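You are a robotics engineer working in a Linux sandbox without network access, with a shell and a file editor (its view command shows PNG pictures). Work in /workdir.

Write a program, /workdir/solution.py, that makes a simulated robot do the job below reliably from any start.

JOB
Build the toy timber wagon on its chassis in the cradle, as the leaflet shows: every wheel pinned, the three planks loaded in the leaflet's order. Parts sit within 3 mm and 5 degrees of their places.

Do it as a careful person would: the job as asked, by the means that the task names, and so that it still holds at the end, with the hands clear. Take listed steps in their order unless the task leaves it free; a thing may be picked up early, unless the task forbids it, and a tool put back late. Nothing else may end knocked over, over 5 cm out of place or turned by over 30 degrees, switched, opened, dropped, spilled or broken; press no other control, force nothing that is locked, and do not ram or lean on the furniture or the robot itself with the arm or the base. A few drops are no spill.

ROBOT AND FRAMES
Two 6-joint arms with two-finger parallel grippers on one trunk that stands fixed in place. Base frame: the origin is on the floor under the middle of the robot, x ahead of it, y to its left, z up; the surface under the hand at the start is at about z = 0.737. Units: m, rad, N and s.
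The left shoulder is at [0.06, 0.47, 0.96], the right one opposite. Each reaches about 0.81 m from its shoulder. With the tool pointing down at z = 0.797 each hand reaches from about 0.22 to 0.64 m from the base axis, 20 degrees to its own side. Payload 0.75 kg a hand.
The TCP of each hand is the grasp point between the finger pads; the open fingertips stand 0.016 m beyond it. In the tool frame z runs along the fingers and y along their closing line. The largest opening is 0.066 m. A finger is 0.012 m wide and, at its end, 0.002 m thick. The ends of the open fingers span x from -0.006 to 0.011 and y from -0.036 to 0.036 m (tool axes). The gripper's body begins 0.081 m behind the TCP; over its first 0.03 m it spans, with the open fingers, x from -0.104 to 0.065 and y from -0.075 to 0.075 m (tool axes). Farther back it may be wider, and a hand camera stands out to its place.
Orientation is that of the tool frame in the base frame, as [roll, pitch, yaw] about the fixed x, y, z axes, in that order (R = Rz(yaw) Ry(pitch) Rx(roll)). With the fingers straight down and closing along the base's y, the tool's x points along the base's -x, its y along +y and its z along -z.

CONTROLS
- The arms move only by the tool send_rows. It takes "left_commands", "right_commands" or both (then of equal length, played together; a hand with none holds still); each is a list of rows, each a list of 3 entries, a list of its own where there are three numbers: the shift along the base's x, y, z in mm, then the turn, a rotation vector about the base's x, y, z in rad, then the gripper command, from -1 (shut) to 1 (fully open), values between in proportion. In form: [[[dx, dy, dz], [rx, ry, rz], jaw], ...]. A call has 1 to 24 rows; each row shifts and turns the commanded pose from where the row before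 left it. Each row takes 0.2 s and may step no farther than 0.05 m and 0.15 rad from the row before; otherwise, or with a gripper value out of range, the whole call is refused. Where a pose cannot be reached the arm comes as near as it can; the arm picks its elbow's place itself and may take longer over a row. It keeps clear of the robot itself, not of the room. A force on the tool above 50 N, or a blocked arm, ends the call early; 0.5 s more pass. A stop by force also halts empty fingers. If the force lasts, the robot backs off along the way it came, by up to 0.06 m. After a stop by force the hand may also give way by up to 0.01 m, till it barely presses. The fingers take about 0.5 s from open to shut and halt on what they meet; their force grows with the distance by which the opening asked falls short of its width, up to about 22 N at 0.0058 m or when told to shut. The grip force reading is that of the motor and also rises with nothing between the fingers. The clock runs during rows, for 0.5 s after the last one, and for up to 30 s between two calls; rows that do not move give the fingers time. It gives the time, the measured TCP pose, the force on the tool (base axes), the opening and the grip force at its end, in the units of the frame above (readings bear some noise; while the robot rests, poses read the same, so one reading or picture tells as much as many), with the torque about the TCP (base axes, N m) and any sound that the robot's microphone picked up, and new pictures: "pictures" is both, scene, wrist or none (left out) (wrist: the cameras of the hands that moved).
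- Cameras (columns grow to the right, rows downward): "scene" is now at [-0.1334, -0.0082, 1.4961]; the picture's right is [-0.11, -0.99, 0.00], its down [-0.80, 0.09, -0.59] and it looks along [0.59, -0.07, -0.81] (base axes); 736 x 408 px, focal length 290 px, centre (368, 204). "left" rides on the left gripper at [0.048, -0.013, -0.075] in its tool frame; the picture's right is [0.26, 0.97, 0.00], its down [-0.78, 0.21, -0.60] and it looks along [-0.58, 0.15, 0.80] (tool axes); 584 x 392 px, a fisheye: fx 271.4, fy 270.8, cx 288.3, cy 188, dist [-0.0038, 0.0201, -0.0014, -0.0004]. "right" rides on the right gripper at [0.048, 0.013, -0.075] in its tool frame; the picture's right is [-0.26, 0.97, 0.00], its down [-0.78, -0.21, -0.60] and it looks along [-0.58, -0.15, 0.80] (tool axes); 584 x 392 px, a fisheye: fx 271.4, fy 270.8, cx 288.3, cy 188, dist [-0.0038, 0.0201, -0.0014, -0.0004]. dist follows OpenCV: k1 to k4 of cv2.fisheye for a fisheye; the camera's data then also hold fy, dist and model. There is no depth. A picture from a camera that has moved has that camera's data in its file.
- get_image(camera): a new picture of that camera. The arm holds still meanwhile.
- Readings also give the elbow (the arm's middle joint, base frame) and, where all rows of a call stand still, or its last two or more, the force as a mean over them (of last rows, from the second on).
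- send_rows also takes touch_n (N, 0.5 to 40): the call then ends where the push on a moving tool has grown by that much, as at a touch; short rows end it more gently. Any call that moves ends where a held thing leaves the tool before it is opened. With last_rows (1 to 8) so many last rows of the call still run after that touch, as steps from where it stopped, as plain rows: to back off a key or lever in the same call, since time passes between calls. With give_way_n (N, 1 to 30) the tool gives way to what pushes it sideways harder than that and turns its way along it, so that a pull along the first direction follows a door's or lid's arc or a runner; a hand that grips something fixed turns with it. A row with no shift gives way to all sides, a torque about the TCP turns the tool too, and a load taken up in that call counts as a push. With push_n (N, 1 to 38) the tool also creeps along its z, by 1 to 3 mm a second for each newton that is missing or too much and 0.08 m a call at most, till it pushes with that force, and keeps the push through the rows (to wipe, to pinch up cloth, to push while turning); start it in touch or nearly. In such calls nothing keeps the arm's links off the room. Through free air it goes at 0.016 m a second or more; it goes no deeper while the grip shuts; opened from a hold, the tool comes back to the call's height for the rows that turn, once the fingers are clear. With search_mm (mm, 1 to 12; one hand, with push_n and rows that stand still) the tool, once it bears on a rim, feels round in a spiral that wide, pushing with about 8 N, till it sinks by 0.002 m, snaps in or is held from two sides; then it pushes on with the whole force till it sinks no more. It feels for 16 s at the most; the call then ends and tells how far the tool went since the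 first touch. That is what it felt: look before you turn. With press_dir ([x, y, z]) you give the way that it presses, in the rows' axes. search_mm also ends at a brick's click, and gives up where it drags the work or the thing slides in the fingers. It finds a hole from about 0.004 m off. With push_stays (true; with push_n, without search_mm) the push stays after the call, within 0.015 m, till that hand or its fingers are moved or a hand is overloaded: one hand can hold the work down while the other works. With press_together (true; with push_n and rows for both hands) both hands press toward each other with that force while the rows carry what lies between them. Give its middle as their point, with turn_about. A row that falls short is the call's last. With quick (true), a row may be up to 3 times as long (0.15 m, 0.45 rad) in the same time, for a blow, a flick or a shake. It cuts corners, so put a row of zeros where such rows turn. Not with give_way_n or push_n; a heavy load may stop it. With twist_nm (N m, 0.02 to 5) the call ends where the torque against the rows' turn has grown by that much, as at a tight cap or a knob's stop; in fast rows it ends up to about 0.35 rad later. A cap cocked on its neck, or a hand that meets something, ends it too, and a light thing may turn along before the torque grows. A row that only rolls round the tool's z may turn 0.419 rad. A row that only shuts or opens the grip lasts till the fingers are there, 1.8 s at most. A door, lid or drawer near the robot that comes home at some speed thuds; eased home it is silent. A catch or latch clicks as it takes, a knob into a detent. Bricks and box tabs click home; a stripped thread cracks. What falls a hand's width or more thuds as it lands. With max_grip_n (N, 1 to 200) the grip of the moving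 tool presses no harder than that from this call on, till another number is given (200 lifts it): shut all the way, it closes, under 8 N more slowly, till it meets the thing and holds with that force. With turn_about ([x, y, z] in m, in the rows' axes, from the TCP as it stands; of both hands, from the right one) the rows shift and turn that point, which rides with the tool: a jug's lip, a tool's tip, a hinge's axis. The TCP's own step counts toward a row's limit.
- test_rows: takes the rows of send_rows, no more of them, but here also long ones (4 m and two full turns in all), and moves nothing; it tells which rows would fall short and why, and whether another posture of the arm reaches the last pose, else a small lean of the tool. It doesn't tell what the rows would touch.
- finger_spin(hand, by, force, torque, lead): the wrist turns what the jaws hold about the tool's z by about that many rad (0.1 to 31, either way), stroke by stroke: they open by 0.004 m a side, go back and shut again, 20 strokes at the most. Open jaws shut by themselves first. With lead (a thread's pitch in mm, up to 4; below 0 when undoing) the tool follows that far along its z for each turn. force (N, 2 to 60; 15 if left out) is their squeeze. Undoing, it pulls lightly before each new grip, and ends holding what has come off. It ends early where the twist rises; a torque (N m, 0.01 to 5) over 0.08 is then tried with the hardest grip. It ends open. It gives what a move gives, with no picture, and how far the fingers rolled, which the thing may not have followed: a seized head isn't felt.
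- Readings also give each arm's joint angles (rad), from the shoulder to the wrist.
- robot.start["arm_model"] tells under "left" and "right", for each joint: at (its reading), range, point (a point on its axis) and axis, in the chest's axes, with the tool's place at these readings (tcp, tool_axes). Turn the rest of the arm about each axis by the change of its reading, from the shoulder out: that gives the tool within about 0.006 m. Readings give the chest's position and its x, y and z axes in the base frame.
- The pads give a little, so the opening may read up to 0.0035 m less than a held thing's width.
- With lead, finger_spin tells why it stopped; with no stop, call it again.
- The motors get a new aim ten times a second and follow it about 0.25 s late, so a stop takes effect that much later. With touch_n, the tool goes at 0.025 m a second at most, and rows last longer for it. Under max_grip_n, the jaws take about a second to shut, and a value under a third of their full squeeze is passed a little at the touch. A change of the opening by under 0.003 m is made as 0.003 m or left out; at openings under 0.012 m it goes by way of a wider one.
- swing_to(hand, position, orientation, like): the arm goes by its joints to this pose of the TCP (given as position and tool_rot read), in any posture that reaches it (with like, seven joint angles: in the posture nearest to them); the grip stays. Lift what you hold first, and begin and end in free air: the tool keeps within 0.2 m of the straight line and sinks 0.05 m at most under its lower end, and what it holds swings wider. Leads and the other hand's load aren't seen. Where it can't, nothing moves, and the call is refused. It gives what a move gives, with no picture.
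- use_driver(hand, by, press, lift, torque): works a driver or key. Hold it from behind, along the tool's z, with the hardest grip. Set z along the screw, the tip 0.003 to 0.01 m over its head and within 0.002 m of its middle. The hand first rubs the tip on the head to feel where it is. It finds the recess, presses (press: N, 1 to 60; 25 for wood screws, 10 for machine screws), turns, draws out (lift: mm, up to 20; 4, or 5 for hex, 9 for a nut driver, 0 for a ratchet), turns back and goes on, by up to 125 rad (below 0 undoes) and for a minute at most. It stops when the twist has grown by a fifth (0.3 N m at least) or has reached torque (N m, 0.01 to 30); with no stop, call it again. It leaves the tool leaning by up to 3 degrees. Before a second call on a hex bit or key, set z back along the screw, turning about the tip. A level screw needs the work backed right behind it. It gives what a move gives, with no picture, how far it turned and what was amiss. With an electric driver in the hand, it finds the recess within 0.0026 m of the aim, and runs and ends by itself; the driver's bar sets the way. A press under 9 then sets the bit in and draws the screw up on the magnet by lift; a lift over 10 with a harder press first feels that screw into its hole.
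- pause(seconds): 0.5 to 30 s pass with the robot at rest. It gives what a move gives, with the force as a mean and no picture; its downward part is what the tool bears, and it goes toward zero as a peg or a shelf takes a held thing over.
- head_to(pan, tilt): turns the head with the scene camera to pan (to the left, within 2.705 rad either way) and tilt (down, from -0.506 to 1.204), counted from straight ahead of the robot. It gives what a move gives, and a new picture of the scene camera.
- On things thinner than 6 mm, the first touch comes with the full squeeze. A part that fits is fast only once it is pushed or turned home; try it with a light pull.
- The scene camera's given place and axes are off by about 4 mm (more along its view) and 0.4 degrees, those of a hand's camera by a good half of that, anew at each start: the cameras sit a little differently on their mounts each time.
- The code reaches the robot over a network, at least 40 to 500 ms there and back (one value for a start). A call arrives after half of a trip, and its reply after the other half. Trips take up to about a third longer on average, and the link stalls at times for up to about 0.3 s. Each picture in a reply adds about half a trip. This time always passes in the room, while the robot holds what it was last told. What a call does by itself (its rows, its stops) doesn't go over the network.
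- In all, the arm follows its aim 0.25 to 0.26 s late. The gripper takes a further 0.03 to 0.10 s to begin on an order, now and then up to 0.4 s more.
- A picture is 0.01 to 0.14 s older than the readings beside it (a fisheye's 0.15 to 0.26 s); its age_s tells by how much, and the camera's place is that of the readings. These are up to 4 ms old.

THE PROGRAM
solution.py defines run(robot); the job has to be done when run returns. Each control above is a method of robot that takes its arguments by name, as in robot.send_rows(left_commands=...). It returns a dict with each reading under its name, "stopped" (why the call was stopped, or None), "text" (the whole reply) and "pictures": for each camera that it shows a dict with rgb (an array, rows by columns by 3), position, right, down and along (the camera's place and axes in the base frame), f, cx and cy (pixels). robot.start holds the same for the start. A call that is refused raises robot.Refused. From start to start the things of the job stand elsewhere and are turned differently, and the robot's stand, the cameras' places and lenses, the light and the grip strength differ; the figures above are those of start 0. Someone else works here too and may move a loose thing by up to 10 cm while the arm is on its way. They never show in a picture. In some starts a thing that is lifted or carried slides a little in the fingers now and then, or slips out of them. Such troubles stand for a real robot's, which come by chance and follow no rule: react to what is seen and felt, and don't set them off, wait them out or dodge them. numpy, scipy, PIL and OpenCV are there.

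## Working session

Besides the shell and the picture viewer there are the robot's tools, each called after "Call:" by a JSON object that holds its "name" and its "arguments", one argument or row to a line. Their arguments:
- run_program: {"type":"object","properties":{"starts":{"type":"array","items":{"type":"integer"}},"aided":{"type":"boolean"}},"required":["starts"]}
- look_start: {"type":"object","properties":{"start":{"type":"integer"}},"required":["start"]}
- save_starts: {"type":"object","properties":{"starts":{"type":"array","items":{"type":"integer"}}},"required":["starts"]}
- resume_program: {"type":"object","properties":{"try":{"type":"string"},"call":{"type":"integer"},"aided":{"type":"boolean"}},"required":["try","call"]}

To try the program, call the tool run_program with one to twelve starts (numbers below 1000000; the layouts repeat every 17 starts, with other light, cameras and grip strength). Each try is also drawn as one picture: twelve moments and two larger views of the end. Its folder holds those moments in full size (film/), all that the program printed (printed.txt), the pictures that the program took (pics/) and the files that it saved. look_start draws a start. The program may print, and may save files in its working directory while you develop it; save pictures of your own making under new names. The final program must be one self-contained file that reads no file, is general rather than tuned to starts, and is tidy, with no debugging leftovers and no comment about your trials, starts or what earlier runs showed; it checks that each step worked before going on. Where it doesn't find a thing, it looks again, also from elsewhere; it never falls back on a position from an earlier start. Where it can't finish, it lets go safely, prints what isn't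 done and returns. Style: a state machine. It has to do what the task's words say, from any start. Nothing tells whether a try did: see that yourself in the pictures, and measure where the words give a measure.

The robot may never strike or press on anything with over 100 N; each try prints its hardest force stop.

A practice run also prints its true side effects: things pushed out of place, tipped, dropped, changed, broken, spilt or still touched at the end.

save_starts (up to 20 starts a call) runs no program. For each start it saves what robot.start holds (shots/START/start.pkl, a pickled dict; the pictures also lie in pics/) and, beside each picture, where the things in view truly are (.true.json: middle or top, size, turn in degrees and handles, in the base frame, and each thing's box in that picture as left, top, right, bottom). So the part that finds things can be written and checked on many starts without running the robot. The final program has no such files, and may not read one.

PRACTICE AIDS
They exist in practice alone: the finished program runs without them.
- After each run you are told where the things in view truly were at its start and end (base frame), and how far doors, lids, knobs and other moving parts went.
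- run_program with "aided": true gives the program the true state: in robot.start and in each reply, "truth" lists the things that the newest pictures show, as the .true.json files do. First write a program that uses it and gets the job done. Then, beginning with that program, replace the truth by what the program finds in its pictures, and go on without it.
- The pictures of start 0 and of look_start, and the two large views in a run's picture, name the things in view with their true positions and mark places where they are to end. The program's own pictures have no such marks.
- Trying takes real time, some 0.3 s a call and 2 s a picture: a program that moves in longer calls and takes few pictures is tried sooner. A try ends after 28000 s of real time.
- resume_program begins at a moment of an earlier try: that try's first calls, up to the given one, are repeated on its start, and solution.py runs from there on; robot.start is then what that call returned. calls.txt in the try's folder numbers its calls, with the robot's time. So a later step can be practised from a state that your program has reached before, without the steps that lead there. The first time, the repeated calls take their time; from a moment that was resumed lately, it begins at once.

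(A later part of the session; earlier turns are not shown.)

```bash
cd /workdir && cat src/00_head.py src/10_geom.py src/20_model.py src/25_kit.py
```

```text
"""Builds the toy timber wagon on its chassis.

Lengths are in mm. The work frame is that of the jig board: its origin lies on the board between the
stands of the large wheels, x points to the leaflet, y to the left and z up.
"""
import contextlib
import copy
import functools
import itertools

import cv2
import numpy as np
from scipy.optimize import least_squares
from scipy.spatial.transform import Rotation

RNG = np.random.default_rng(0)
DEG = np.pi / 180
X, Y, Z = np.eye(3)


# ---------------------------------------------------------------- geometry

def pose(p=(0, 0, 0), R=None):
    T = np.eye(4)
    T[:3, 3] = p
    if R is not None:
        T[:3, :3] = R
    return T


def rot(v):
    return cv2.Rodrigues(np.asarray(v, float))[0]


def rotvec(R):
    return Rotation.from_matrix(R[:3, :3]).as_rotvec()


def turn(axis, degrees):
    return pose(R=rot(axis * degrees * DEG))


def inv(T):
    return pose(-T[:3, 3] @ T[:3, :3], T[:3, :3].T)


def apply(T, P):
    if T.ndim > 2:
        return P @ np.swapaxes(T[:, :3, :3], 1, 2) + T[:, None, :3, 3]
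    return np.asarray(P) @ T[:3, :3].T + T[:3, 3]


def norm(v):
    return np.sqrt(np.einsum("...i,...i", v, v))


def unit(v):
    return v / (norm(v)[..., None] + 1e-12)


def angle(a, b):
    return np.arccos(np.clip(unit(a) @ unit(b), -1, 1)) / DEG


def from_twist(d):
    return pose(d[:3], rot(d[3:]))


def to_twist(T):
    return np.r_[T[:3, 3], rotvec(T)]


def swing(a, b):
    """The least rotation that takes direction a to direction b."""
    axis = np.cross(a, b)
    if norm(axis) < 1e-9:
        axis = np.cross(a, (0.6, 0.8, 0.1))
    return rot(unit(axis) * angle(a, b) * DEG)


def about(point, R):
    return pose(point - R @ point, R)


def blend(A, B, share):
    R = rot(rotvec(B[:3, :3] @ A[:3, :3].T) * share) @ A[:3, :3]
    return pose(A[:3, 3] + (B[:3, 3] - A[:3, 3]) * share, R)


def ramp(x, easy, hard):
    """A cost that is 0 on the easy side of one value, grows to 1 at the hard one and is endless beyond."""
    share = np.maximum((x - easy) / (hard - easy), 0)
    return np.where(share > 1, np.inf, share ** 2)


def first(pair):
    return pair[0]


def along(a, b, step):
    """Evenly spread points on a segment, with its direction at each."""
    n = int(np.clip(norm(b - a) / step + 0.5, 1, 60))
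    return a + np.outer((np.arange(n) + 0.5) / n, b - a), np.tile(unit(b - a), (n, 1))


class Block:
    """A convex solid with six faces. Its corners are numbered by the bits of their x, y and z side."""
    FACES = np.array([(0, 1, 3, 2), (4, 6, 7, 5), (0, 4, 5, 1), (2, 3, 7, 6), (0, 2, 6, 4), (1, 5, 7, 3)])
    EDGES = [(i, i | bit) for i in range(8) for bit in (1, 2, 4) if not i & bit]

    def __init__(self, paint, corners):
        self.paint, self.corners = paint, np.asarray(corners, float)
        self.centre = self.corners.mean(0)
        self.radius = norm(self.corners - self.centre).max()
        quads = self.corners[self.FACES]
        normals = unit(np.cross(quads[:, 2] - quads[:, 0], quads[:, 3] - quads[:, 1]))
        self.normals = normals * np.sign((normals * (quads.mean(1) - self.centre)).sum(1))[:, None]
        self.offsets = (self.normals * quads.mean(1)).sum(1)

    def hit(self, eye, rays):
        slope = rays @ self.normals.T
        t = (self.offsets - self.normals @ eye) / np.where(slope == 0, 1e-12, slope)
        enter = np.where(slope < 0, t, -np.inf)
        near, far = enter.max(1), np.where(slope >= 0, t, np.inf).min(1)
        return np.where((near < far) & (near > 0), near, np.inf), self.normals[enter.argmax(1)]

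    def outline(self, eye, step):
        return [along(self.corners[i], self.corners[j], step) for i, j in self.EDGES]

    def skin(self, steps):
        """Points all over the faces."""
        sides = [norm(self.corners[bit] - self.corners[0]) for bit in (4, 2, 1)]
        u = np.array(list(itertools.product(*[np.linspace(0, 1, int(a / b) + 2) for a, b in zip(sides, steps)])))
        u = u[((u == 0) | (u == 1)).any(1)]
        bits = np.array(list(itertools.product((0, 1), repeat=3)))
        return np.where(bits, u[:, None], 1 - u[:, None]).prod(-1) @ self.corners


class Cone:
    """A cone frustum from point a with radius ra to point b with radius rb."""

    def __init__(self, paint, a, b, ra, rb):
        self.paint, self.a, self.b, self.ra, self.rb = paint, np.asarray(a, float), np.asarray(b, float), ra, rb
        self.length, self.axis = norm(self.b - self.a), unit(self.b - self.a)
        self.taper = (rb - ra) / self.length
        self.centre, self.radius = (self.a + self.b) / 2, np.hypot(self.length / 2, max(ra, rb))

    def hit(self, eye, rays):
        h, dh = (eye - self.a) @ self.axis, rays @ self.axis + 1e-12
        side, dside = eye - self.a - h * self.axis, rays - np.outer(dh, self.axis)
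        r, dr = self.ra + self.taper * h, self.taper * dh
        qa, qb = (dside ** 2).sum(1) - dr ** 2 + 1e-12, dside @ side - r * dr
        root = qb ** 2 - qa * (side @ side - r ** 2)
        t = (-qb - np.sqrt(np.maximum(root, 0))) / qa
        normal = unit(unit(side + t[:, None] * dside) - self.taper * self.axis)
        t = np.where((root > 0) & (t > 0) & (abs(h + t * dh - self.length / 2) <= self.length / 2), t, np.inf)
        if not 0 < h < self.length:
            level, rim, way = (0, self.ra, -1) if h <= 0 else (self.length, self.rb, 1)
            cap = (level - h) / dh
            on = (cap > 0) & (norm(side + cap[:, None] * dside) < rim)
            t[on], normal[on] = cap[on], way * self.axis
        return t, normal

    def outline(self, eye, step):
        h = (eye - self.a) @ self.axis
        side = eye - self.a - h * self.axis + 1e-6 * np.cross(self.axis, (0.6, 0.8, 0.1))
        u = unit(side)
        v = np.cross(self.axis, u)
        lines = []
        for middle, r in ((self.a, self.ra), (self.b, self.rb))[int(self.length < 0.3):]:
            n = int(np.clip(2 * np.pi * r / step, 8, 90))
            c, s = np.cos(np.arange(n) * 2 * np.pi / n)[:, None], np.sin(np.arange(n) * 2 * np.pi / n)[:, None]
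            lines.append((middle + r * (c * u + s * v), c * v - s * u))
        c = (self.ra + self.taper * h) / norm(side)
        if abs(c) < 1 and self.length > 0.5 * step:
            for s in (np.sqrt(1 - c * c), -np.sqrt(1 - c * c)):
                lines.append(along(self.a + self.ra * (c * u + s * v), self.b + self.rb * (c * u + s * v), step))
        return lines


def box(paint, xs, ys, zs, scale=1.0):
    return [Block(paint, np.array(list(itertools.product(xs, ys, zs))) * scale)]


def lathe(paint, origin, axis, profile, scale=1.0):
    """Turned solids from a profile of (place along the axis, radius) pairs."""
    return [Cone(paint, (origin + axis * h0) * scale, (origin + axis * h1) * scale, r0 * scale, r1 * scale)
            for (h0, r0), (h1, r1) in zip(profile, profile[1:]) if h1 > h0]


def hole(origin, axis, radius, scale):
    return lathe("hole", origin, axis, [(-0.1, radius), (0.05, radius)], scale)


class Body:
    def __init__(self, name, solids, place=None):
        self.name, self.solids, self.pose = name, solids, place

    def moved(self, place):
        return Body(self.name, self.solids, place)


# ---------------------------------------------------------------- models of the kit and the hand
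# The kit's sizes are those of its drawing; one scale, measured at the start, applies to all of them.

def tint_of(rgb):
    """Brightness and two hues on a log scale. The highlights, which the cameras squeeze, are spread again."""
    mix = np.float32([(0.3, 1, 0), (0.5, -1, -1), (0.2, 0, 1)])
    return (np.log(rgb + 14) - 0.3 * np.log(1 - (rgb / 290) ** 4)) @ mix


LENS_CIRCLE = 290
COLOURS = {"room": (120, 110, 100), "robot": (40, 38, 38), "finger": (42, 40, 38), "board": (126, 138, 119),
           "fixture": (140, 151, 135), "bench": (211, 185, 128), "paper": (218, 212, 195), "blue": (85, 110, 165),
           "wood": (220, 187, 140), "hole": (55, 37, 24), "yellow": (200, 158, 36), "red": (168, 48, 40),
           "pin": (107, 78, 60), "stake": (205, 196, 172), "dark": (143, 104, 80), "pale": (238, 225, 180),
           "reddish": (212, 142, 94)}
PAINT = {name: number for number, name in enumerate(COLOURS)}
TINTS = tint_of(np.float32(list(COLOURS.values())))
TINT_WEIGHT = np.array([0.45, 1, 1])

AXLES = ((-38, 32), (98, 40))
AXLE_END, SHOULDER, PIN_HOLE, DECK, STAKE_HOLE = 89, 42, 78, 66, 28.5
RACK_X, PIN_RACK, STAKE_RACK, RACK_TOP = (-115, -70, -25, 20), -275, -340, 24
BOARD_X, BOARD_Y, BENCH = (-185, 155), (-430, 430), -12
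ORIGIN = np.zeros(3)
FINGERTIP = np.array([3.8, 0, 16])
WIDEST = 66


def chassis_solids(s):
    solids = box("blue", (-72, 132), (-22, 22), (52, DECK), s) + box("blue", (-102, -72), (-8, 8), (54, 64), s)
    solids += hole((-93, 0, 64), Z, 3, s)
    for x, z in AXLES:
        solids += box("blue", (x - 11, x + 11), (-SHOULDER, SHOULDER), (z - 11, 52), s)
        for side in (1, -1):
            solids += lathe("wood", (x, 0, z), side * Y, [(SHOULDER, 7), (AXLE_END - 4, 7), (AXLE_END, 4.8)], s)
            solids += hole((x, side * PIN_HOLE, z + 7), Z, 2.5, s)
            solids += lathe("wood", (x, side * 12, DECK), Z, [(0, 4), (8, 4), (12, 2.8)], s)
    return solids


def jig_solids(s):
    solids = box("board", BOARD_X, BOARD_Y, (BENCH, 0), s) + box("fixture", (-18, 78), (-22, 22), (0, 52), s)
    for side in (1, -1):
        solids += box("fixture", (-10, 70), (side * 22.5, side * 34), (0, 62), s)
        for x, half in ((-100, 33), (0, 36.6)):
            solids += box("fixture", (x - half, x + half), (side * 190, side * 220), (0, 12), s)
            solids += box("hole", (x - half + 8, x + half - 8), (side * 197.4, side * 212.6), (11.9, 12.05), s)
        solids += box("fixture", (side * 55 - 55, side * 55 - 45), (262, 394), (0, 8), s)
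        solids += box("fixture", (82, 132), (side * 55 + 264, side * 55 + 276), (0, 8), s)
    for y in (PIN_RACK, STAKE_RACK):
        solids += box("fixture", (-133, 38), (y - 13, y + 13), (0, RACK_TOP), s)
    for x in RACK_X:
        solids += hole((x, PIN_RACK, RACK_TOP), Z, 2.7, s) + hole((x, STAKE_RACK, RACK_TOP), Z, 5.3, s)
    return solids


def room_solids(s):
    """The bench and the slope on which the leaflet stands, around the board's first place."""
    slope = [(x + 0.55 * (z - BENCH), y, z) for x in (183, 260) for y in (-300, 300) for z in (BENCH, 270)]
    return box("bench", (-201, 570), (-610, 610), (BENCH - 0.5, BENCH), s) + [Block("paper", slope)]


def stand_solids():
    """The robot's own plate and the feet of its arms, in the base frame."""
    solids = box("robot", (-300, 170), (-620, 620), (780, 833))
    return solids + sum((lathe("robot", (60, side * 470, 833), Z, [(0, 85), (160, 70)]) for side in (1, -1)), [])


def finger_solids(gap, paint="robot", grow=0.0):
    sections = ((-45, (-22.4, 21.2), (5.7, 27.4)), (FINGERTIP[2] + grow, (-1.2, 8.8), (0, 1.5)))
    return [Block(paint, [(xs[i] + grow * (2 * i - 1), side * (gap / 2 + ys[j] + grow * (2 * j - 1)), z)
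                          for i in (0, 1) for j in (0, 1) for z, xs, ys in sections]) for side in (1, -1)]


def palm_solids(gap):
    """The roots of the fingers and the rail that they run on."""
    solids = box("robot", (-27, 27), (-75, 75), (-103, -78))
    for side in (1, -1):
        solids += box("robot", (-25, 29), (side * (gap / 2 + 4.5), side * (gap / 2 + 30)), (-78, -44))
    return solids


def housing_solids(side):
    """The two cameras on a hand, and its motors up to the wrist."""
    return (box("robot", (42, 65), (side * 3, side * 27), (-95, -69))
            + box("robot", (27, 50), (side * 3, side * 18), (-103, -85))
            + box("robot", (-104, -55), (-22, 22), (-133, -95)) + box("robot", (-55, -20), (-15, 15), (-125, -100))
            + box("robot", (-25, 32), (-20, 20), (-215, -103)))


# ---------------------------------------------------------------- the parts and their seats
# A part's origin is the middle of its thickest piece, and it goes into its seat along its own -z.

class Grip:
    """A way to hold a part. The cost says how ill it suits fitting the part; an endless one is for carrying."""

    def __init__(self, tip, approach, closing, width, cost=np.inf, risk=0):
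        R = np.array([np.cross(closing, approach), closing, approach]).T
        self.pose, self.width, self.cost, self.risk = pose(np.array(tip, float) - R @ FINGERTIP, R), width, cost, risk
        self.closed = self

    def askew(self, pivot, degrees, width):
        """The hand comes turned about the part's x direction, and the part turns to its pads as they close."""
        grip = copy.copy(self)
        grip.pose, grip.width = about(pivot, rot(X * degrees * DEG)) @ self.pose, width
        grip.risk += 1 + abs(degrees) / 25
        return grip

    def varied(self):
        """Nearly the same grip, which may fit where this one just does not."""
        grip, shift = copy.copy(self), pose(RNG.uniform(-1.5, 1.5, 3) * (1, 1, 0.5) - Z)
        grip.pose = self.pose @ shift @ about(FINGERTIP, rot(RNG.uniform(-8, 8, 3) * (0.4, 1, 1) * DEG))
        grip.risk += 1
        return grip


def slanted(degrees):
    return np.array([np.sin(degrees * DEG), 0, -np.cos(degrees * DEG)])


def rod_grip(height, radius, degrees, way, cost=np.inf, risk=0):
    """Fingers across a rod at an angle to it, their far corner level with its far side."""
    c = np.cos(degrees * DEG)
    tip = (max(max(radius, 3.8) - 0.3 - 5 * abs(c), 0), 0, height - 6 * c)
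    return Grip(tip, slanted(degrees), way * Y, 2 * radius, cost, risk)


def pinches(height, radius, risk):
    """Grips for getting a rod out of a tight place."""
    grips = [rod_grip(height, radius, a, way, risk=risk) for a in (75, 90, 105) for way in (1, -1)]
    return grips + [grip.askew(height * Z, a, grip.width + abs(a) / 3.3)
                    for grip in grips for a in (25, -25, 45, -45, 65, -65)]


def all_round(step):
    return [turn(Z, a) for a in range(0, 360, step)]


def either_end(turns):
    return turns + [turn(X, 180) @ T for T in turns]


def resting(height, axis=X, degrees=0):
    return pose((0, 0, height)) @ turn(axis, degrees)


class Kind:
    """A sort of part: its shape, the turns that leave it the same, its grips and the ways it can lie.

    It may be put down in the first few of those ways, or into one of its berths in the jig.
    """

    def __init__(self, name, solids, half, turns, grips, rests, few=1):
        self.stands, self.berths = rests[:few], []
        self.name, self.solids, self.half, self.grips, self.rests = name, solids, np.array(half), grips, rests
        self.turns, self.paint, self.round = np.array(turns), solids[0].paint, len(turns) > 4
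        self.hull = np.vstack([points for solid in solids for points, _ in solid.outline(1e3 * X, 8)])

    def aligned(self, place, like):
        """Of the poses that look the same as one, the nearest to another."""
        places = place @ self.turns
        return places[(places[:, :3, :3] * like[:3, :3]).sum((1, 2)).argmax()]

    def apart(self, place, other):
        return norm(apply(self.aligned(place, other), self.hull) - apply(other, self.hull)).max()


def wheel_kind(name, paint, r, s):
    profile = [(-14, 12), (-7, 12), (-7, r - 1.5), (-5.5, r), (5.5, r), (7, r - 1.5), (7, 12), (14, 12)]
    grips = [Grip((0.62 * r * s, 0, 0), -X, Z, 14 * s, 0)]
    grips += [Grip((0, 0, 8 * s + 5 * np.sin(a * DEG)), slanted(a), way * Y, 24 * s, 2.5)
              for a in (20, 40, 55) for way in (1, -1)]
    return Kind(name, lathe(paint, ORIGIN, Z, profile, s), np.array([r, r, 14]) * s, either_end(all_round(8)),
                grips, [resting(14 * s), resting(r * s, X, 90), resting(17 * s, X, 19)])


def pin_kind(s):
    profile = [(-28.2, 1.1), (-25.5, 2.45), (-8.3, 2.45), (-8.3, 5.45), (7.3, 5.45), (8.3, 4.45)]
    grips = [rod_grip(1.5, 5.45 * s, a, -1, ((a - 55) / 25) ** 2) for a in (15, 30, 45, 50, 55, 60)]
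    grips += [rod_grip(1.5, 5.45 * s, a, 1, 0.3 + (a / 60) ** 2) for a in (0, 15, 30, 45, 55, 62, 70)]
    grips += [rod_grip(0, 5.45 * s, a, way) for a in (120, 135, 150, 180) for way in (1, -1)]
    lengthwise = [Grip((4.5 * s, y, -10 * s), X, way * Z, 36.5 * s, risk=1 + abs(y) / 3)
                  for y in (0, 3, -3) for way in (1, -1)]
    grips += lengthwise + [grip.askew(-10 * s * Z, a, 37.5 * s) for grip in lengthwise for a in (16, -16)]
    grips += pinches(0, 5.45 * s, 0) + pinches(-15 * s, 2.45 * s, 1) + pinches(-21 * s, 2.45 * s, 1)
    return Kind("linchpin", lathe("pin", ORIGIN, Z, profile, s), np.array([5.45, 5.45, 28.2]) * s, all_round(10),
                grips, [resting(5.45 * s, Y, 90), resting(8.3 * s, Y, 180), resting(28.2 * s)])


def stake_kind(s):
    profile = [(-32, 3.5), (-30.5, 5), (30.5, 5), (32, 3.5)]
    grips = [rod_grip((20 - a / 5) * s, 5 * s, a, 1, ((a - 20) / 60) ** 2) for a in (0, 15, 30, 45, 55, 65, 75)]
    grips += [rod_grip(8 * s, 5 * s, a, -1, 0.2) for a in (45, 55, 65, 75)]
    grips += pinches(0, 5 * s, 0) + pinches(20 * s, 5 * s, 0.5)
    return Kind("stake", lathe("stake", ORIGIN, Z, profile, s), np.array([5, 5, 32]) * s,
                either_end(all_round(12)), grips, [resting(5 * s, Y, 90), resting(32 * s)])


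def bolster_kind(s):
    solids = box("wood", (-40, 40), (-11, 11), (-10, 10), s)
    for side in (1, -1):
        solids += hole((side * STAKE_HOLE, 0, 10), Z, 5.1, s) + hole((side * 12, 0, -10), -Z, 4.2, s)
    grips = [Grip((x + a / 10, 0, a / 20 - 5), slanted(a), way * Y, 22 * s, (a / 80) ** 2 + (x / 40) ** 2)
             for a in (0, 15, 30, 40, 50, 60, 68) for x in (0, -12, -24) for way in (1, -1)]
    for roll, width in ((0, 22), (90, 20), (180, 22), (270, 20)):
        R = turn(X, roll)[:3, :3]
        grips += [Grip(R @ (-16, 0, -3), R @ slanted(a), R @ Y * way, width * s)
                  for a in (15, 30, 45, 60) for way in (1, -1)]
        grips += [Grip(R @ (0, 0, -2), -R @ Z, R @ Y * way, width * s).askew(ORIGIN, a, 27.5 * s)
                  for a in (20, -20) for way in (1, -1)]
    rests = [resting(10 * s), resting(40 * s, Y, 90), resting(11 * s, X, 90), resting(10 * s, X, 180)]
    return Kind("bolster", solids, np.array([40, 11, 10]) * s, all_round(180), grips, rests, 2)


def plank_kind(paint, s):
    grips = [Grip((x + a / 10, 0, a / 14 - 4.5), slanted(a), way * Y, 44 * s, (a / 70) ** 2 + (x / 40) ** 2)
             for a in (0, 15, 30, 40, 50, 60) for x in (0, -15, -30) for way in (1, -1)]
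    return Kind(paint + " plank", box(paint, (-95, 95), (-22, 22), (-6, 6), s), np.array([95, 22, 6]) * s,
                either_end(all_round(180)), grips, [resting(6 * s)])


class Part(Body):
    """One part of the kit. Its pose is None while it is lost or in a hand."""

    def __init__(self, kind, place=None):
        super().__init__(kind.name, kind.solids, place)
        self.kind, self.seat = kind, None
        self.last_seen, self.searches, self.tried_grips = ORIGIN, 0, []

    def sit(self, seat):
        self.seat, seat.part = seat, self

    def unseat(self):
        if self.seat:
            self.seat.part = self.seat = None

    def lose(self, place):
        self.unseat()
        self.pose, self.last_seen, self.searches = None, place[:3, 3], 0


class Seat:
    """Where a part belongs on the chassis, how far it slides to there, and how much of that is a chamfer."""

    def __init__(self, name, kind, place, depth, chamfer):
        self.name, self.kind, self.place, self.depth, self.chamfer, self.part = name, kind, place, depth, chamfer, None

    def covers(self, other):
        """Whether the part in this seat bars the way into another one."""
        beyond = apply(inv(other.place) @ self.place, self.kind.hull)
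        beyond = beyond[beyond[:, 2] > other.kind.half[2] + 1]
        return (abs(beyond[:, :2]) < other.kind.half[:2] + 0.5).all(1).any()


def kit(s):
    """The seats in the leaflet's order, and the parts. Those with a stand in the jig are first looked for there."""
    def at(x, y, z, axis=X, degrees=0):
        return pose(np.array([x, y, z]) * s) @ turn(axis, degrees)

    pin, bolster, stake = pin_kind(s), bolster_kind(s), stake_kind(s)
    wheels = wheel_kind("small wheel", "yellow", 30, s), wheel_kind("large wheel", "red", 37.8, s)
    planks = [plank_kind(paint, s) for paint in ("dark", "pale", "reddish")]
    ends, sides = list(zip(("front", "rear"), AXLES)), (("right", -1), ("left", 1))
    seats = [Seat(f"{end} {side} wheel", kind, at(x, k * (SHOULDER + 14.5), z, X, -90 * k), 46.5 * s, 4.5)
             for (end, (x, z)), kind in zip(ends, wheels) for side, k in sides]
    seats += [Seat(f"{end} {side} linchpin", pin, at(x, k * PIN_HOLE, z + 15.3), 20 * s, 2.5)
              for side, k in sides for end, (x, z) in ends[::-1]]
    seats += [Seat(f"{end} bolster", bolster, at(x, 0, DECK + 10, Z, 90), 12 * s, 3.5) for end, (x, _) in ends[::-1]]
    seats += [Seat(f"{end} {side} stake", stake, at(x, k * STAKE_HOLE, DECK + 37), 15 * s, 2)
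              for end, (x, _) in ends[::-1] for side, k in sides[::-1]]
    seats += [Seat(kind.name, kind, at(30, 0, DECK + 26 + 12 * i), (49 - 12 * i) * s, 2)
              for i, kind in enumerate(planks)]
    for kind, x in zip(wheels, (-100, 0)):
        kind.berths = [at(x, k * 205, kind.half[0] / s, X, 90) for k in (1, -1)]
    for kind in planks:
        kind.berths = [at(-50, 290, 14), at(-50, 368.5, 14), at(107, 270, 14, Z, 90)]
    stake.berths = [at(x, STAKE_RACK, 41) for x in RACK_X]
    parts = [Part(kind, kind.berths[i]) for i, kind in enumerate(planks)]
    parts += [Part(kind, berth) for kind in wheels for berth in kind.berths] + [Part(bolster) for _ in range(2)]
    return seats, parts + [Part(stake, berth) for berth in stake.berths] + [Part(pin) for _ in range(4)]
```

```bash
cd /workdir && cat src/45_site.py src/50_arm.py src/60_survey.py
```

```text
# ---------------------------------------------------------------- what is known of the workplace

class Setback(Exception):
    """A step did not work out."""


class Site:
    """The jig's place in the base frame, and everything on and around it in the work frame."""

    def __init__(self, frame, scale):
        self.set_up(frame, scale)

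    def set_up(self, frame, scale):
        self.frame, self.first_frame, self.scale = frame, frame, scale
        self.jig, self.chassis = Body("jig", jig_solids(scale), pose()), Body("chassis", chassis_solids(scale), pose())
        self.seats, self.parts = kit(scale)

    def room(self):
        base = inv(self.frame)
        return [Body("room", room_solids(self.scale), base @ self.first_frame), Body("stand", stand_solids(), base)]

    def known(self, *but):
        return [b for b in [self.jig, self.chassis] + self.parts if b.pose is not None and b not in but]

    def scene(self, *but):
        return self.known(*but) + self.room()

    def wagon(self):
        return [self.chassis] + [seat.part for seat in self.seats if seat.part]

    def loose(self, kind=None):
        return [part for part in self.parts if part.pose is not None and not part.seat and kind in (None, part.kind)]

    def lost(self, kind=None):
        return [part for part in self.parts if part.pose is None and kind in (None, part.kind)]

    def empty(self, kind=None):
        return [seat for seat in self.seats if not seat.part and kind in (None, seat.kind)]

    def covering(self, seat):
        return [other.part for other in self.seats if other.part and other.covers(seat)]

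    def home(self, seat):
        return self.chassis.pose @ seat.place

    def offset(self, seat, place):
        """How far the nose of a part at some place is beside a seat's axis, and how far it still has to go."""
        kind, home = seat.kind, self.home(seat)
        noses = np.array([(k * 0.5 * kind.half[0] * (not kind.round), 0, -kind.half[2]) for k in (1, -1)])
        moves = apply(inv(home) @ kind.aligned(place, home), noses) - noses
        return norm(moves[:, :2]).max(), moves[:, 2].mean()

    def entered(self, seat, place, play=6):
        aside, height = self.offset(seat, place)
        return aside < play and -4 < height < seat.depth - seat.chamfer - 1.2


class Relief:
    """A height map of the workplace, which tells how near points come to the bodies in it."""
    CORNER, SPAN = np.array([-520, -660]), np.array([860, 1320])

    def __init__(self, bodies, cell=1, radii=(0, 1, 2, 3, 5, 8, 12, 17)):
        self.cell, self.size = cell, self.SPAN // cell
        height = np.full(self.size, -100, np.float32)
        for body in bodies:
            for solid in body.solids:
                eye = apply(body.pose, solid.centre) + 1e5 * Z
                start = apply(inv(body.pose), eye)
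                rim = self.cells(apply(body.pose, np.vstack([points for points, _ in solid.outline(start, 3)])))
                (i0, j0), (i1, j1) = rim.min(0), rim.max(0) + 1
                for strip in (slice(i, min(i + 32, i1)) for i in range(i0, i1, 32)):
                    grid = np.moveaxis(np.mgrid[strip, j0:j1, 0:1], 0, -1).reshape(-1, 3) * cell + (*self.CORNER, 0)
                    rays = unit(grid - eye)
                    top = eye[2] + rays[:, 2] * solid.hit(start, rays @ body.pose[:3, :3])[0]
                    height[strip, j0:j1] = np.maximum(height[strip, j0:j1], top.reshape(-1, j1 - j0))
        self.layers = np.zeros((*self.size, len(radii)), np.float16)
        for layer, more in enumerate(np.diff((0,) + radii) // cell):
            height = cv2.dilate(height, cv2.getStructuringElement(cv2.MORPH_ELLIPSE, (2 * more + 1,) * 2))
            self.layers[..., layer] = height
        self.beside = np.float32(np.add(radii, (0,) + radii[:-1]) / 2)

    def cells(self, points):
        return np.clip(np.rint((points[..., :2] - self.CORNER) / self.cell).astype(int), 0, self.size - 1)

    def above(self, points):
        """How high the points lie over everything within each of the radii."""
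        cells = self.cells(points)
        return points[..., 2:].astype(np.float32) - self.layers[cells[..., 0], cells[..., 1]]

    def clearance(self, points):
        return np.sqrt((np.maximum(self.above(points), 0) ** 2 + self.beside ** 2).min(-1))


# ---------------------------------------------------------------- moving an arm

@functools.cache
def hand_skin(side, gap):
    """Points all over the left (1) or right (-1) hand, in the tool frame."""
    return np.vstack([solid.skin((15, 25, 4)) for solid in finger_solids(gap)]
                     + [solid.skin((15, 15, 15)) for solid in palm_solids(gap) + housing_solids(-side)])


class Arm:
    """One arm: where its hand is in the work frame, what it holds, and how it is moved.

    The joints are soft: to move, each has to be led by its sag and by its friction.
    """
    GIVE = 1e-3 / np.array([80, 240, 220, 70, 115, 25])
    WEIGHTS = (3.7, 5.2, 3.1)
    FRICTION, LOAD_FRICTION = np.array([4.9, 2.8, 5.4, 1.9, 1.2, 2.9]) * 1e-3, np.array([0, 0.52, 0.16, 0, 0.2, 0])

    def __init__(self, robot, side, site):
        self.robot, self.side, self.site, self.sign = robot, side, site, 1 if side == "left" else -1
        self.chain = Chain(robot.start["arm_model"][side], robot.start["chest position"])
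        self.offsets, self.fix, self.trim = np.zeros(6), np.zeros(6), np.zeros(3)
        self.jaw = WIDEST
        self.held = self.in_hand = self.watched_at = self.other = None
        self.parked = np.array([0.15 * self.sign, -0.25, 1.85, 0, 1.45, 0])
        self.note(robot.start)
        self.command, self.anchored = self.chain.forward(self.q), False
        self.mount = inv(self.command) @ View(robot.start["pictures"][side]).told

    def note(self, reply):
        self.reply, self.q = reply, self.chain.read(reply, self.side)
        self.gap = reply[self.side + "_finger_gap"] * 1000
        force = reply.get(self.side + "_mean force") or reply[self.side + "_ft_force"]
        self.force = np.array(force) @ self.site.frame[:3, :3]

    @property
    def tool(self):
        return self.tool_at(self.q)

    @property
    def load(self):
        """The pose of the part in the hand."""
        return self.tool @ self.in_hand

    def tool_at(self, q):
        T = inv(self.site.frame) @ self.chain.forward(q + self.offsets)
        T[..., :3, 3], T[..., :3, :3] = T[..., :3, 3] + self.fix[:3], rot(self.fix[3:]) @ T[..., :3, :3]
        return T

    def seen_at(self, tool):
        """Takes note of where the tool was seen to be. More than the arm can be off means that the board has slid."""
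        def error():
            self.fix = np.zeros(6)
            return np.r_[(tool - self.tool)[:3, 3], rotvec(tool[:3, :3] @ self.tool[:3, :3].T)]

        limit = np.array([2, 2, np.inf, np.inf, np.inf, 0.7 * DEG])
        slide = error() - np.clip(error(), -limit, limit)
        self.site.frame = self.site.frame @ inv(pose(slide[:3]) @ about(self.tool[:3, 3], rot(slide[3:])))
        self.fix = error()

    def joints_for(self, tool):
        """The joint readings at which the tool has these poses, and the reach left to spare."""
        T = tool.copy()
        T[..., :3, 3], T[..., :3, :3] = T[..., :3, 3] - self.fix[:3], rot(-self.fix[3:]) @ T[..., :3, :3]
        q, spare = self.chain.inverse(self.site.frame @ T)
        q = q - self.offsets
        return q, np.minimum(spare, self.chain.spare(q))

    def strain(self, tool):
        """How awkward these tool poses are for the arm; endless where it cannot work in them."""
        q, spare = self.joints_for(tool)
        wrist = self.chain.links(q)[2] - self.chain.shoulder
        room = np.minimum(q - self.chain.low, self.chain.high - q)
        return (2 * ramp(spare, 75, 10) + ramp(q[..., 4], 0.65, 0.28) + ramp(q[..., 4], 1.5, 1.95)
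                + ramp(room[..., [3, 5]].min(-1), 0.7, 0.25) + ramp(room[..., 1], 0.15, 0.03)
                + ramp(norm(wrist[..., :2]), 230, 150) + 0.02 * (q[..., 3] ** 2 + q[..., 5] ** 2))

    def burden(self, q):
        """The sag of each joint under the arm's weight, and the lead that overcomes its friction."""
        sag = self.GIVE * sum(weight * self.chain.jacobian(q, link)[2] for link, weight in enumerate(self.WEIGHTS))
        return sag, self.FRICTION + self.LOAD_FRICTION * abs(sag)

    def aim(self, q):
        """The commanded pose that holds the joints at some angles."""
        return self.chain.forward(q + self.burden(q)[0])

    def rows(self, path, pushes):
        """Rows that lead the joints along a path, pressing with a force (N, in the work frame) at each point."""
        sag, friction = self.burden(self.q)
        slack = np.clip((self.chain.inverse(pose(-self.trim) @ self.command)[0] - self.q - sag) / friction, -1, 1)
        commands = []
        for last, q, push in zip([self.q, *path], path, pushes):
            (sag, friction), slack = self.burden(q), np.clip(slack + (q - last) / 0.0015, -1, 1)
            torque = self.chain.jacobian(q)[:3].T @ self.site.frame[:3, :3] @ push
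            commands.append(q + sag + slack * friction + self.GIVE * torque)
        rows = []
        for goal in pose(self.trim) @ self.chain.forward(np.array(commands)):
            twist = rotvec(goal[:3, :3] @ self.command[:3, :3].T)
            count = int(max(norm((goal - self.command)[:3, 3]) / 49, norm(twist) / 0.147)) + 1
            for left in range(count, 0, -1):
                shift, step = np.round((goal - self.command)[:3, 3] / left, 1), np.round(twist / count, 4)
                self.command = pose(self.command[:3, 3] + shift, rot(step) @ self.command[:3, :3])
                rows.append([shift.tolist(), step.tolist(), self.jaw / WIDEST * 2 - 1])
        return rows

    def still(self, count):
        return [[[0, 0, 0], [0, 0, 0], self.jaw / WIDEST * 2 - 1]] * count

    def follow(self, path, free=True, push=ORIGIN):
        """Moves along a joint path and then presses. What a free move misses by is partly made up for in the next."""
        shares = np.linspace(0, 1, int(norm(push) / 3 + 1.9))[1:]
        pushes = np.outer(np.r_[np.zeros(len(path)), shares], push)
        play({self: self.rows([*path] + [path[-1]] * len(shares), pushes) + self.still(1)})
        miss = (self.chain.forward(path[-1]) - self.chain.forward(self.q))[:3, 3]
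        self.anchored &= not free or norm(miss) < 12
        if free and self.anchored and norm(miss) < 8:
            self.trim = np.clip(0.9 * self.trim + 0.35 * miss, -5, 5)

    def straight(self, goals, pace):
        """A joint path that takes the tool straight from goal to goal, by some mm a row."""
        poses, here = [], self.tool
        for goal in goals:
            n = int(max(norm(goal[:3, 3] - here[:3, 3]), 150 * norm(rotvec(inv(here) @ goal))) / pace) + 1
            poses += [blend(here, goal, (i + 1) / n) for i in range(n)]
            here = goal
        path, spare = self.joints_for(np.array(poses))
        if spare.min() < 1 or abs(np.diff(np.vstack([self.q, path]), axis=0)).max() > 0.6:
            raise Setback(f"the {self.side} arm cannot go straight there")
        return path

    def move(self, *goals, pace=8, free=True, push=ORIGIN):
        self.follow(self.straight(goals, pace), free, push)

    def reach(self, goal, tolerance, free=True):
        """Moves to a pose, and again while it misses by more than the tolerance along the tool's axes."""
        for _ in range(3):
            self.move(goal, pace=5, free=free)
            if (abs((inv(self.tool) @ goal)[:3, 3]) < tolerance).all():
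                break

    def raised(self, q, lift):
        """Joints that put the TCP higher. A stretched arm lets the hand lean, so that it never runs out of reach."""
        steps = int(lift / 10) + 1
        for _ in range(steps):
            J = self.chain.jacobian(q) * np.repeat([1, 15 * np.clip(q[2] - 1, 0, 2)], 3)[:, None]
            q = q + np.linalg.solve(J.T @ J + 100 * np.eye(6), J[2] * lift / steps)
        return q

    def flyover(self, way):
        """The least lift that takes the hand and its load over everything along a joint path, or else the best."""
        points = hand_skin(self.sign, round(max(self.gap, self.jaw)))
        if self.held:
            points = np.vstack([points, apply(self.in_hand, self.held.kind.hull)])
        relief, room = Relief(self.site.scene(), 4, (16,)), {}
        for lift in range(0, 240, 15):
            path = np.array([self.raised(q, lift) for q in way])
            room[lift] = relief.above(apply(self.tool_at(path), points)).min()
            if room[lift] > 10:
                break
        return max(room, key=room.get)

    def travel(self, goal, alone=True):
        """Goes to a tool pose by the joints, over everything that is in the way. The other arm makes room first."""
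        if alone:
            self.other.rest()
        self.fix = np.zeros(6)
        target = self.joints_for(goal)[0]
        steps = norm((target - self.q) * (17, 15, 11, 8, 9, 8)) * (1.3 if self.held else 1)
        way = self.q + np.outer(ease(int(steps) + 3), target - self.q)
        lift = self.flyover(way)
        heights, over = np.linspace(0, lift, lift // 25 + 2)[:-1], [self.raised(q, lift) for q in way]
        self.follow([self.raised(self.q, height) for height in heights[1:]] + over)
        if not self.anchored:
            self.command = self.aim(self.q)
            self.swing(self.aim(over[-1]))
        if lift:
            self.follow([self.raised(target, height) for height in heights[::-1]])

    def grip(self, opening):
        self.jaw = float(np.clip(opening, 0, WIDEST))
        play({self: self.still(4)})

    def rest(self):
        """Takes the arm out of the way."""
        if abs(self.q - self.parked).max() > 0.15:
            self.travel(self.tool_at(self.parked), alone=False)

    def swing(self, goal):
        """Goes to a pose in the base frame. This makes the commanded pose known, which the rows only add to."""
        like = np.insert(self.chain.inverse(goal)[0] * self.chain.signs, 2, 0)
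        with contextlib.suppress(self.robot.Refused):
            self.note(self.robot.swing_to(hand=self.side, position=(goal[:3, 3] / 1000).tolist(), like=like.tolist(),
                                          orientation=Rotation.from_matrix(goal[:3, :3]).as_euler("xyz").tolist()))
            self.command, self.anchored = goal, True

    def picture(self):
        view = View(self.robot.get_image(camera=self.side)["pictures"][self.side])
        view.pose = self.tool @ self.mount
        view.riders = [Body("hand", finger_solids(self.gap, grow=0.3) + palm_solids(self.gap), inv(self.mount))]
        if self.held:
            view.riders.append(self.held.moved(inv(self.mount) @ self.in_hand))
        return view


def ease(count):
    return (1 - np.cos(np.linspace(0, np.pi, count))) / 2


def play(rows, **options):
    """Sends rows to one arm or to both."""
    count = max(map(len, rows.values()))
    rows = {arm: own + arm.still(count - len(own)) for arm, own in rows.items()}
    for part in np.array_split(np.arange(count), -(-count // 24)):
        commands = {arm.side + "_commands": [own[i] for i in part] for arm, own in rows.items()}
        reply = next(iter(rows)).robot.send_rows(**commands, **options)
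        for arm in rows:
            arm.note(reply)
            if reply["stopped"]:
                arm.command = arm.aim(arm.q)
                arm.anchored = arm.other.anchored = False
        if reply["stopped"]:
            raise Setback(reply["stopped"])


# ---------------------------------------------------------------- finding the jig and calibrating the arms

BOARD_LEVEL, USUAL_SCALE = 749, 0.965


def rough_site(view):
    """The jig as the scene camera shows it, or None. The blue chassis gives the first guess."""
    base_pose, tint = view.told, view.soft(1.5)
    view.pose = base_pose
    ground = view.on_level(np.moveaxis(np.indices(tint.shape[:2])[::-1], 0, -1), BOARD_LEVEL + 55)
    near = (abs(ground[..., 0] - 520) < 330) & (abs(ground[..., 1]) < 450)
    blue = tint[..., 2] - tint[..., 1]
    count, _, stats, centres = cv2.connectedComponentsWithStats(np.uint8(near & (blue > 0.5 * (blue * near).max())))
    best = None
    for blob in 1 + np.argsort(-stats[1:, cv2.CC_STAT_AREA])[:2]:
        view.pose = base_pose
        middle = view.on_level(centres[blob], BOARD_LEVEL + 55)
        for yaw in range(-24, 25, 8):
            site = Site(pose(middle) @ turn(Z, yaw) @ pose((-18, 0, -55)), USUAL_SCALE)
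            view.pose = inv(site.frame) @ base_pose
            for spread in ((12, 8, 15, 0.2, 0.2, 5), (6, 3, 10, 0.2, 0.2, 1)):
                fit = Fit([view], site.known(), site.room(), pose(), spread, 3).search().refine((3, 2))
                view.pose = inv(fit.motion) @ view.pose
            if fit.found > 0.45 and (best is None or fit.score > best[0]):
                best = fit.score, base_pose @ inv(view.pose)
        if best:
            eye, frame = base_pose[:3, 3], best[1]
            stretch = (BOARD_LEVEL - eye[2]) / (frame[2, 3] - eye[2])
            return Site(level(eye + (frame[:3, 3] - eye) * stretch, heading(frame)), USUAL_SCALE * stretch)
    return None


def heading(T):
    return np.arctan2(T[1, 0], T[0, 0])


def level(point, yaw):
    return pose(point, rot(yaw * Z))


def locate(site, view, pivot, spreads, *but):
    """Corrects the pose of a view by the known things in it."""
    for shift, tilt in spreads:
        fit = Fit([view], site.known(*but), site.room() + [b for b in but if b.pose is not None], pivot,
                  [shift] * 3 + [tilt] * 3).search().refine()
        view.pose = inv(fit.motion) @ view.pose
    return fit


def viewpoint(arm, target, distance, tilt=0, lean=0, roll=0):
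    """The cost and the pose of a hand whose camera has the target between the open fingertips."""
    way, scene = target - apply(inv(arm.site.frame), arm.chain.shoulder), arm.site.scene()
    eye, ahead = arm.mount[:3, 3], unit(FINGERTIP - arm.mount[:3, 3])
    changes = np.array(list(itertools.product(range(-40, 80, 5), (1, 0.5, 0), (0, 45, 100))))
    poses = np.array([level(target, np.arctan2(way[1], way[0])) @ turn(Y, 180 - tilt - more) @ turn(X, lean * share)
                      @ turn(Z, roll * share) @ pose(-eye - ahead * (distance + back)) for more, share, back in changes])
    room = Relief(scene, 4, (16,)).above(apply(poses, hand_skin(arm.sign, WIDEST))).min((1, 2))
    cost = arm.strain(poses) + (changes[:, 0] / 40) ** 2 + 1 - changes[:, 1] + changes[:, 2] / 50 + ramp(room, 35, 10)
    return cost.min(), poses[cost.argmin()]


def measure_mount(arm, views):
    """Where the camera sits on the hand, from the outline of the fingers."""
    wide = (-3000, 3000)
    backdrop = palm_solids(arm.gap) + box("board", wide, wide, (200, 210)) + box("board", (-300, -290), wide, wide)
    fingers, copies = Body("fingers", finger_solids(arm.gap, "finger"), pose()), [copy.copy(view) for view in views]
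    for view in copies:
        view.pose, view.riders = arm.mount, []
    fit = Fit(copies, [fingers], [Body("backdrop", backdrop, pose())], arm.mount, (2, 2, 2, 0.25, 0.25, 0.25), 2)
    return inv(fit.motion) @ arm.mount if fit.search().refine((4, 2, 2)).found > 0.3 else arm.mount


def calibrate(site, arms, sightings, rough):
    """The jig's pose and scale and the joints' offsets that best explain where the hand cameras were seen."""
    def misses(x):
        out = [(x - guess) / spread]
        for arm, q, camera in sightings:
            seen = level(x[:3], x[3]) @ pose(camera[:3, 3] * x[4], camera[:3, :3]) @ inv(arm.mount)
            told = arm.chain.forward(q + x[5:].reshape(2, 6)[arms.index(arm)])
            out.append(to_twist(inv(told) @ seen) / np.repeat([1.3, 0.3 * DEG], 3))
        return np.concatenate(out)

    guess = np.r_[rough[:3, 3], heading(rough), USUAL_SCALE, np.zeros(12)]
    spread = np.r_[20, 20, 20, 2 * DEG, 0.04, np.tile((0.7, 1, 1.5, 2.5, 2.5, 2.5), 2) * DEG]
    result = least_squares(misses, guess, x_scale=spread, loss="soft_l1", f_scale=2)
    site.set_up(level(result.x[:3], result.x[3]), result.x[4])
    for arm, offsets in zip(arms, result.x[5:].reshape(2, 6)):
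        arm.offsets = offsets


def survey(site, arms):
    """Tours the jig with both hand cameras, calibrates on the way, and gives the views."""
    stops = (((-20, 130), 380, -10, 0, 0), ((-120, 50), 290, 5, 20, 30), ((70, 170), 290, 0, -20, -35),
             ((50, 360), 300, -20, 10, 20), ((-110, 330), 300, -25, -15, -25), ((-60, 220), 240, 15, 25, -10))
    sightings, views, rough = [], [], site.frame
    for arm in arms:
        for (x, y), distance, tilt, lean, roll in stops:
            cost, goal = viewpoint(arm, x * X + y * arm.sign * Y, distance, tilt, lean * arm.sign, roll * arm.sign)
            if cost == np.inf:
                continue
            arm.travel(goal)
            view = arm.picture()
            guess = view.pose
            for first in ((7, 3), (12, 5), (20, 7)):
                view.pose = guess
                fit = locate(site, view, arm.tool, (first, (4, 1.5)))
                if fit.found > 0.5 and fit.count > 60:
                    sightings.append((arm, arm.q, pose(view.pose[:3, 3] / site.scale, view.pose[:3, :3])))
                    views.append(view)
                    calibrate(site, arms, sightings, rough)
                    break
        own = [view for view, sighting in zip(views, sightings) if sighting[0] is arm]
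        if len(own) < 3:
            raise Setback(f"the {arm.side} hand's camera did not find the jig")
        arm.mount = measure_mount(arm, own)
    calibrate(site, arms, sightings, rough)
    for view, (_, _, camera) in zip(views, sightings):
        view.pose = pose(camera[:3, 3] * site.scale, camera[:3, :3])
    return views
```

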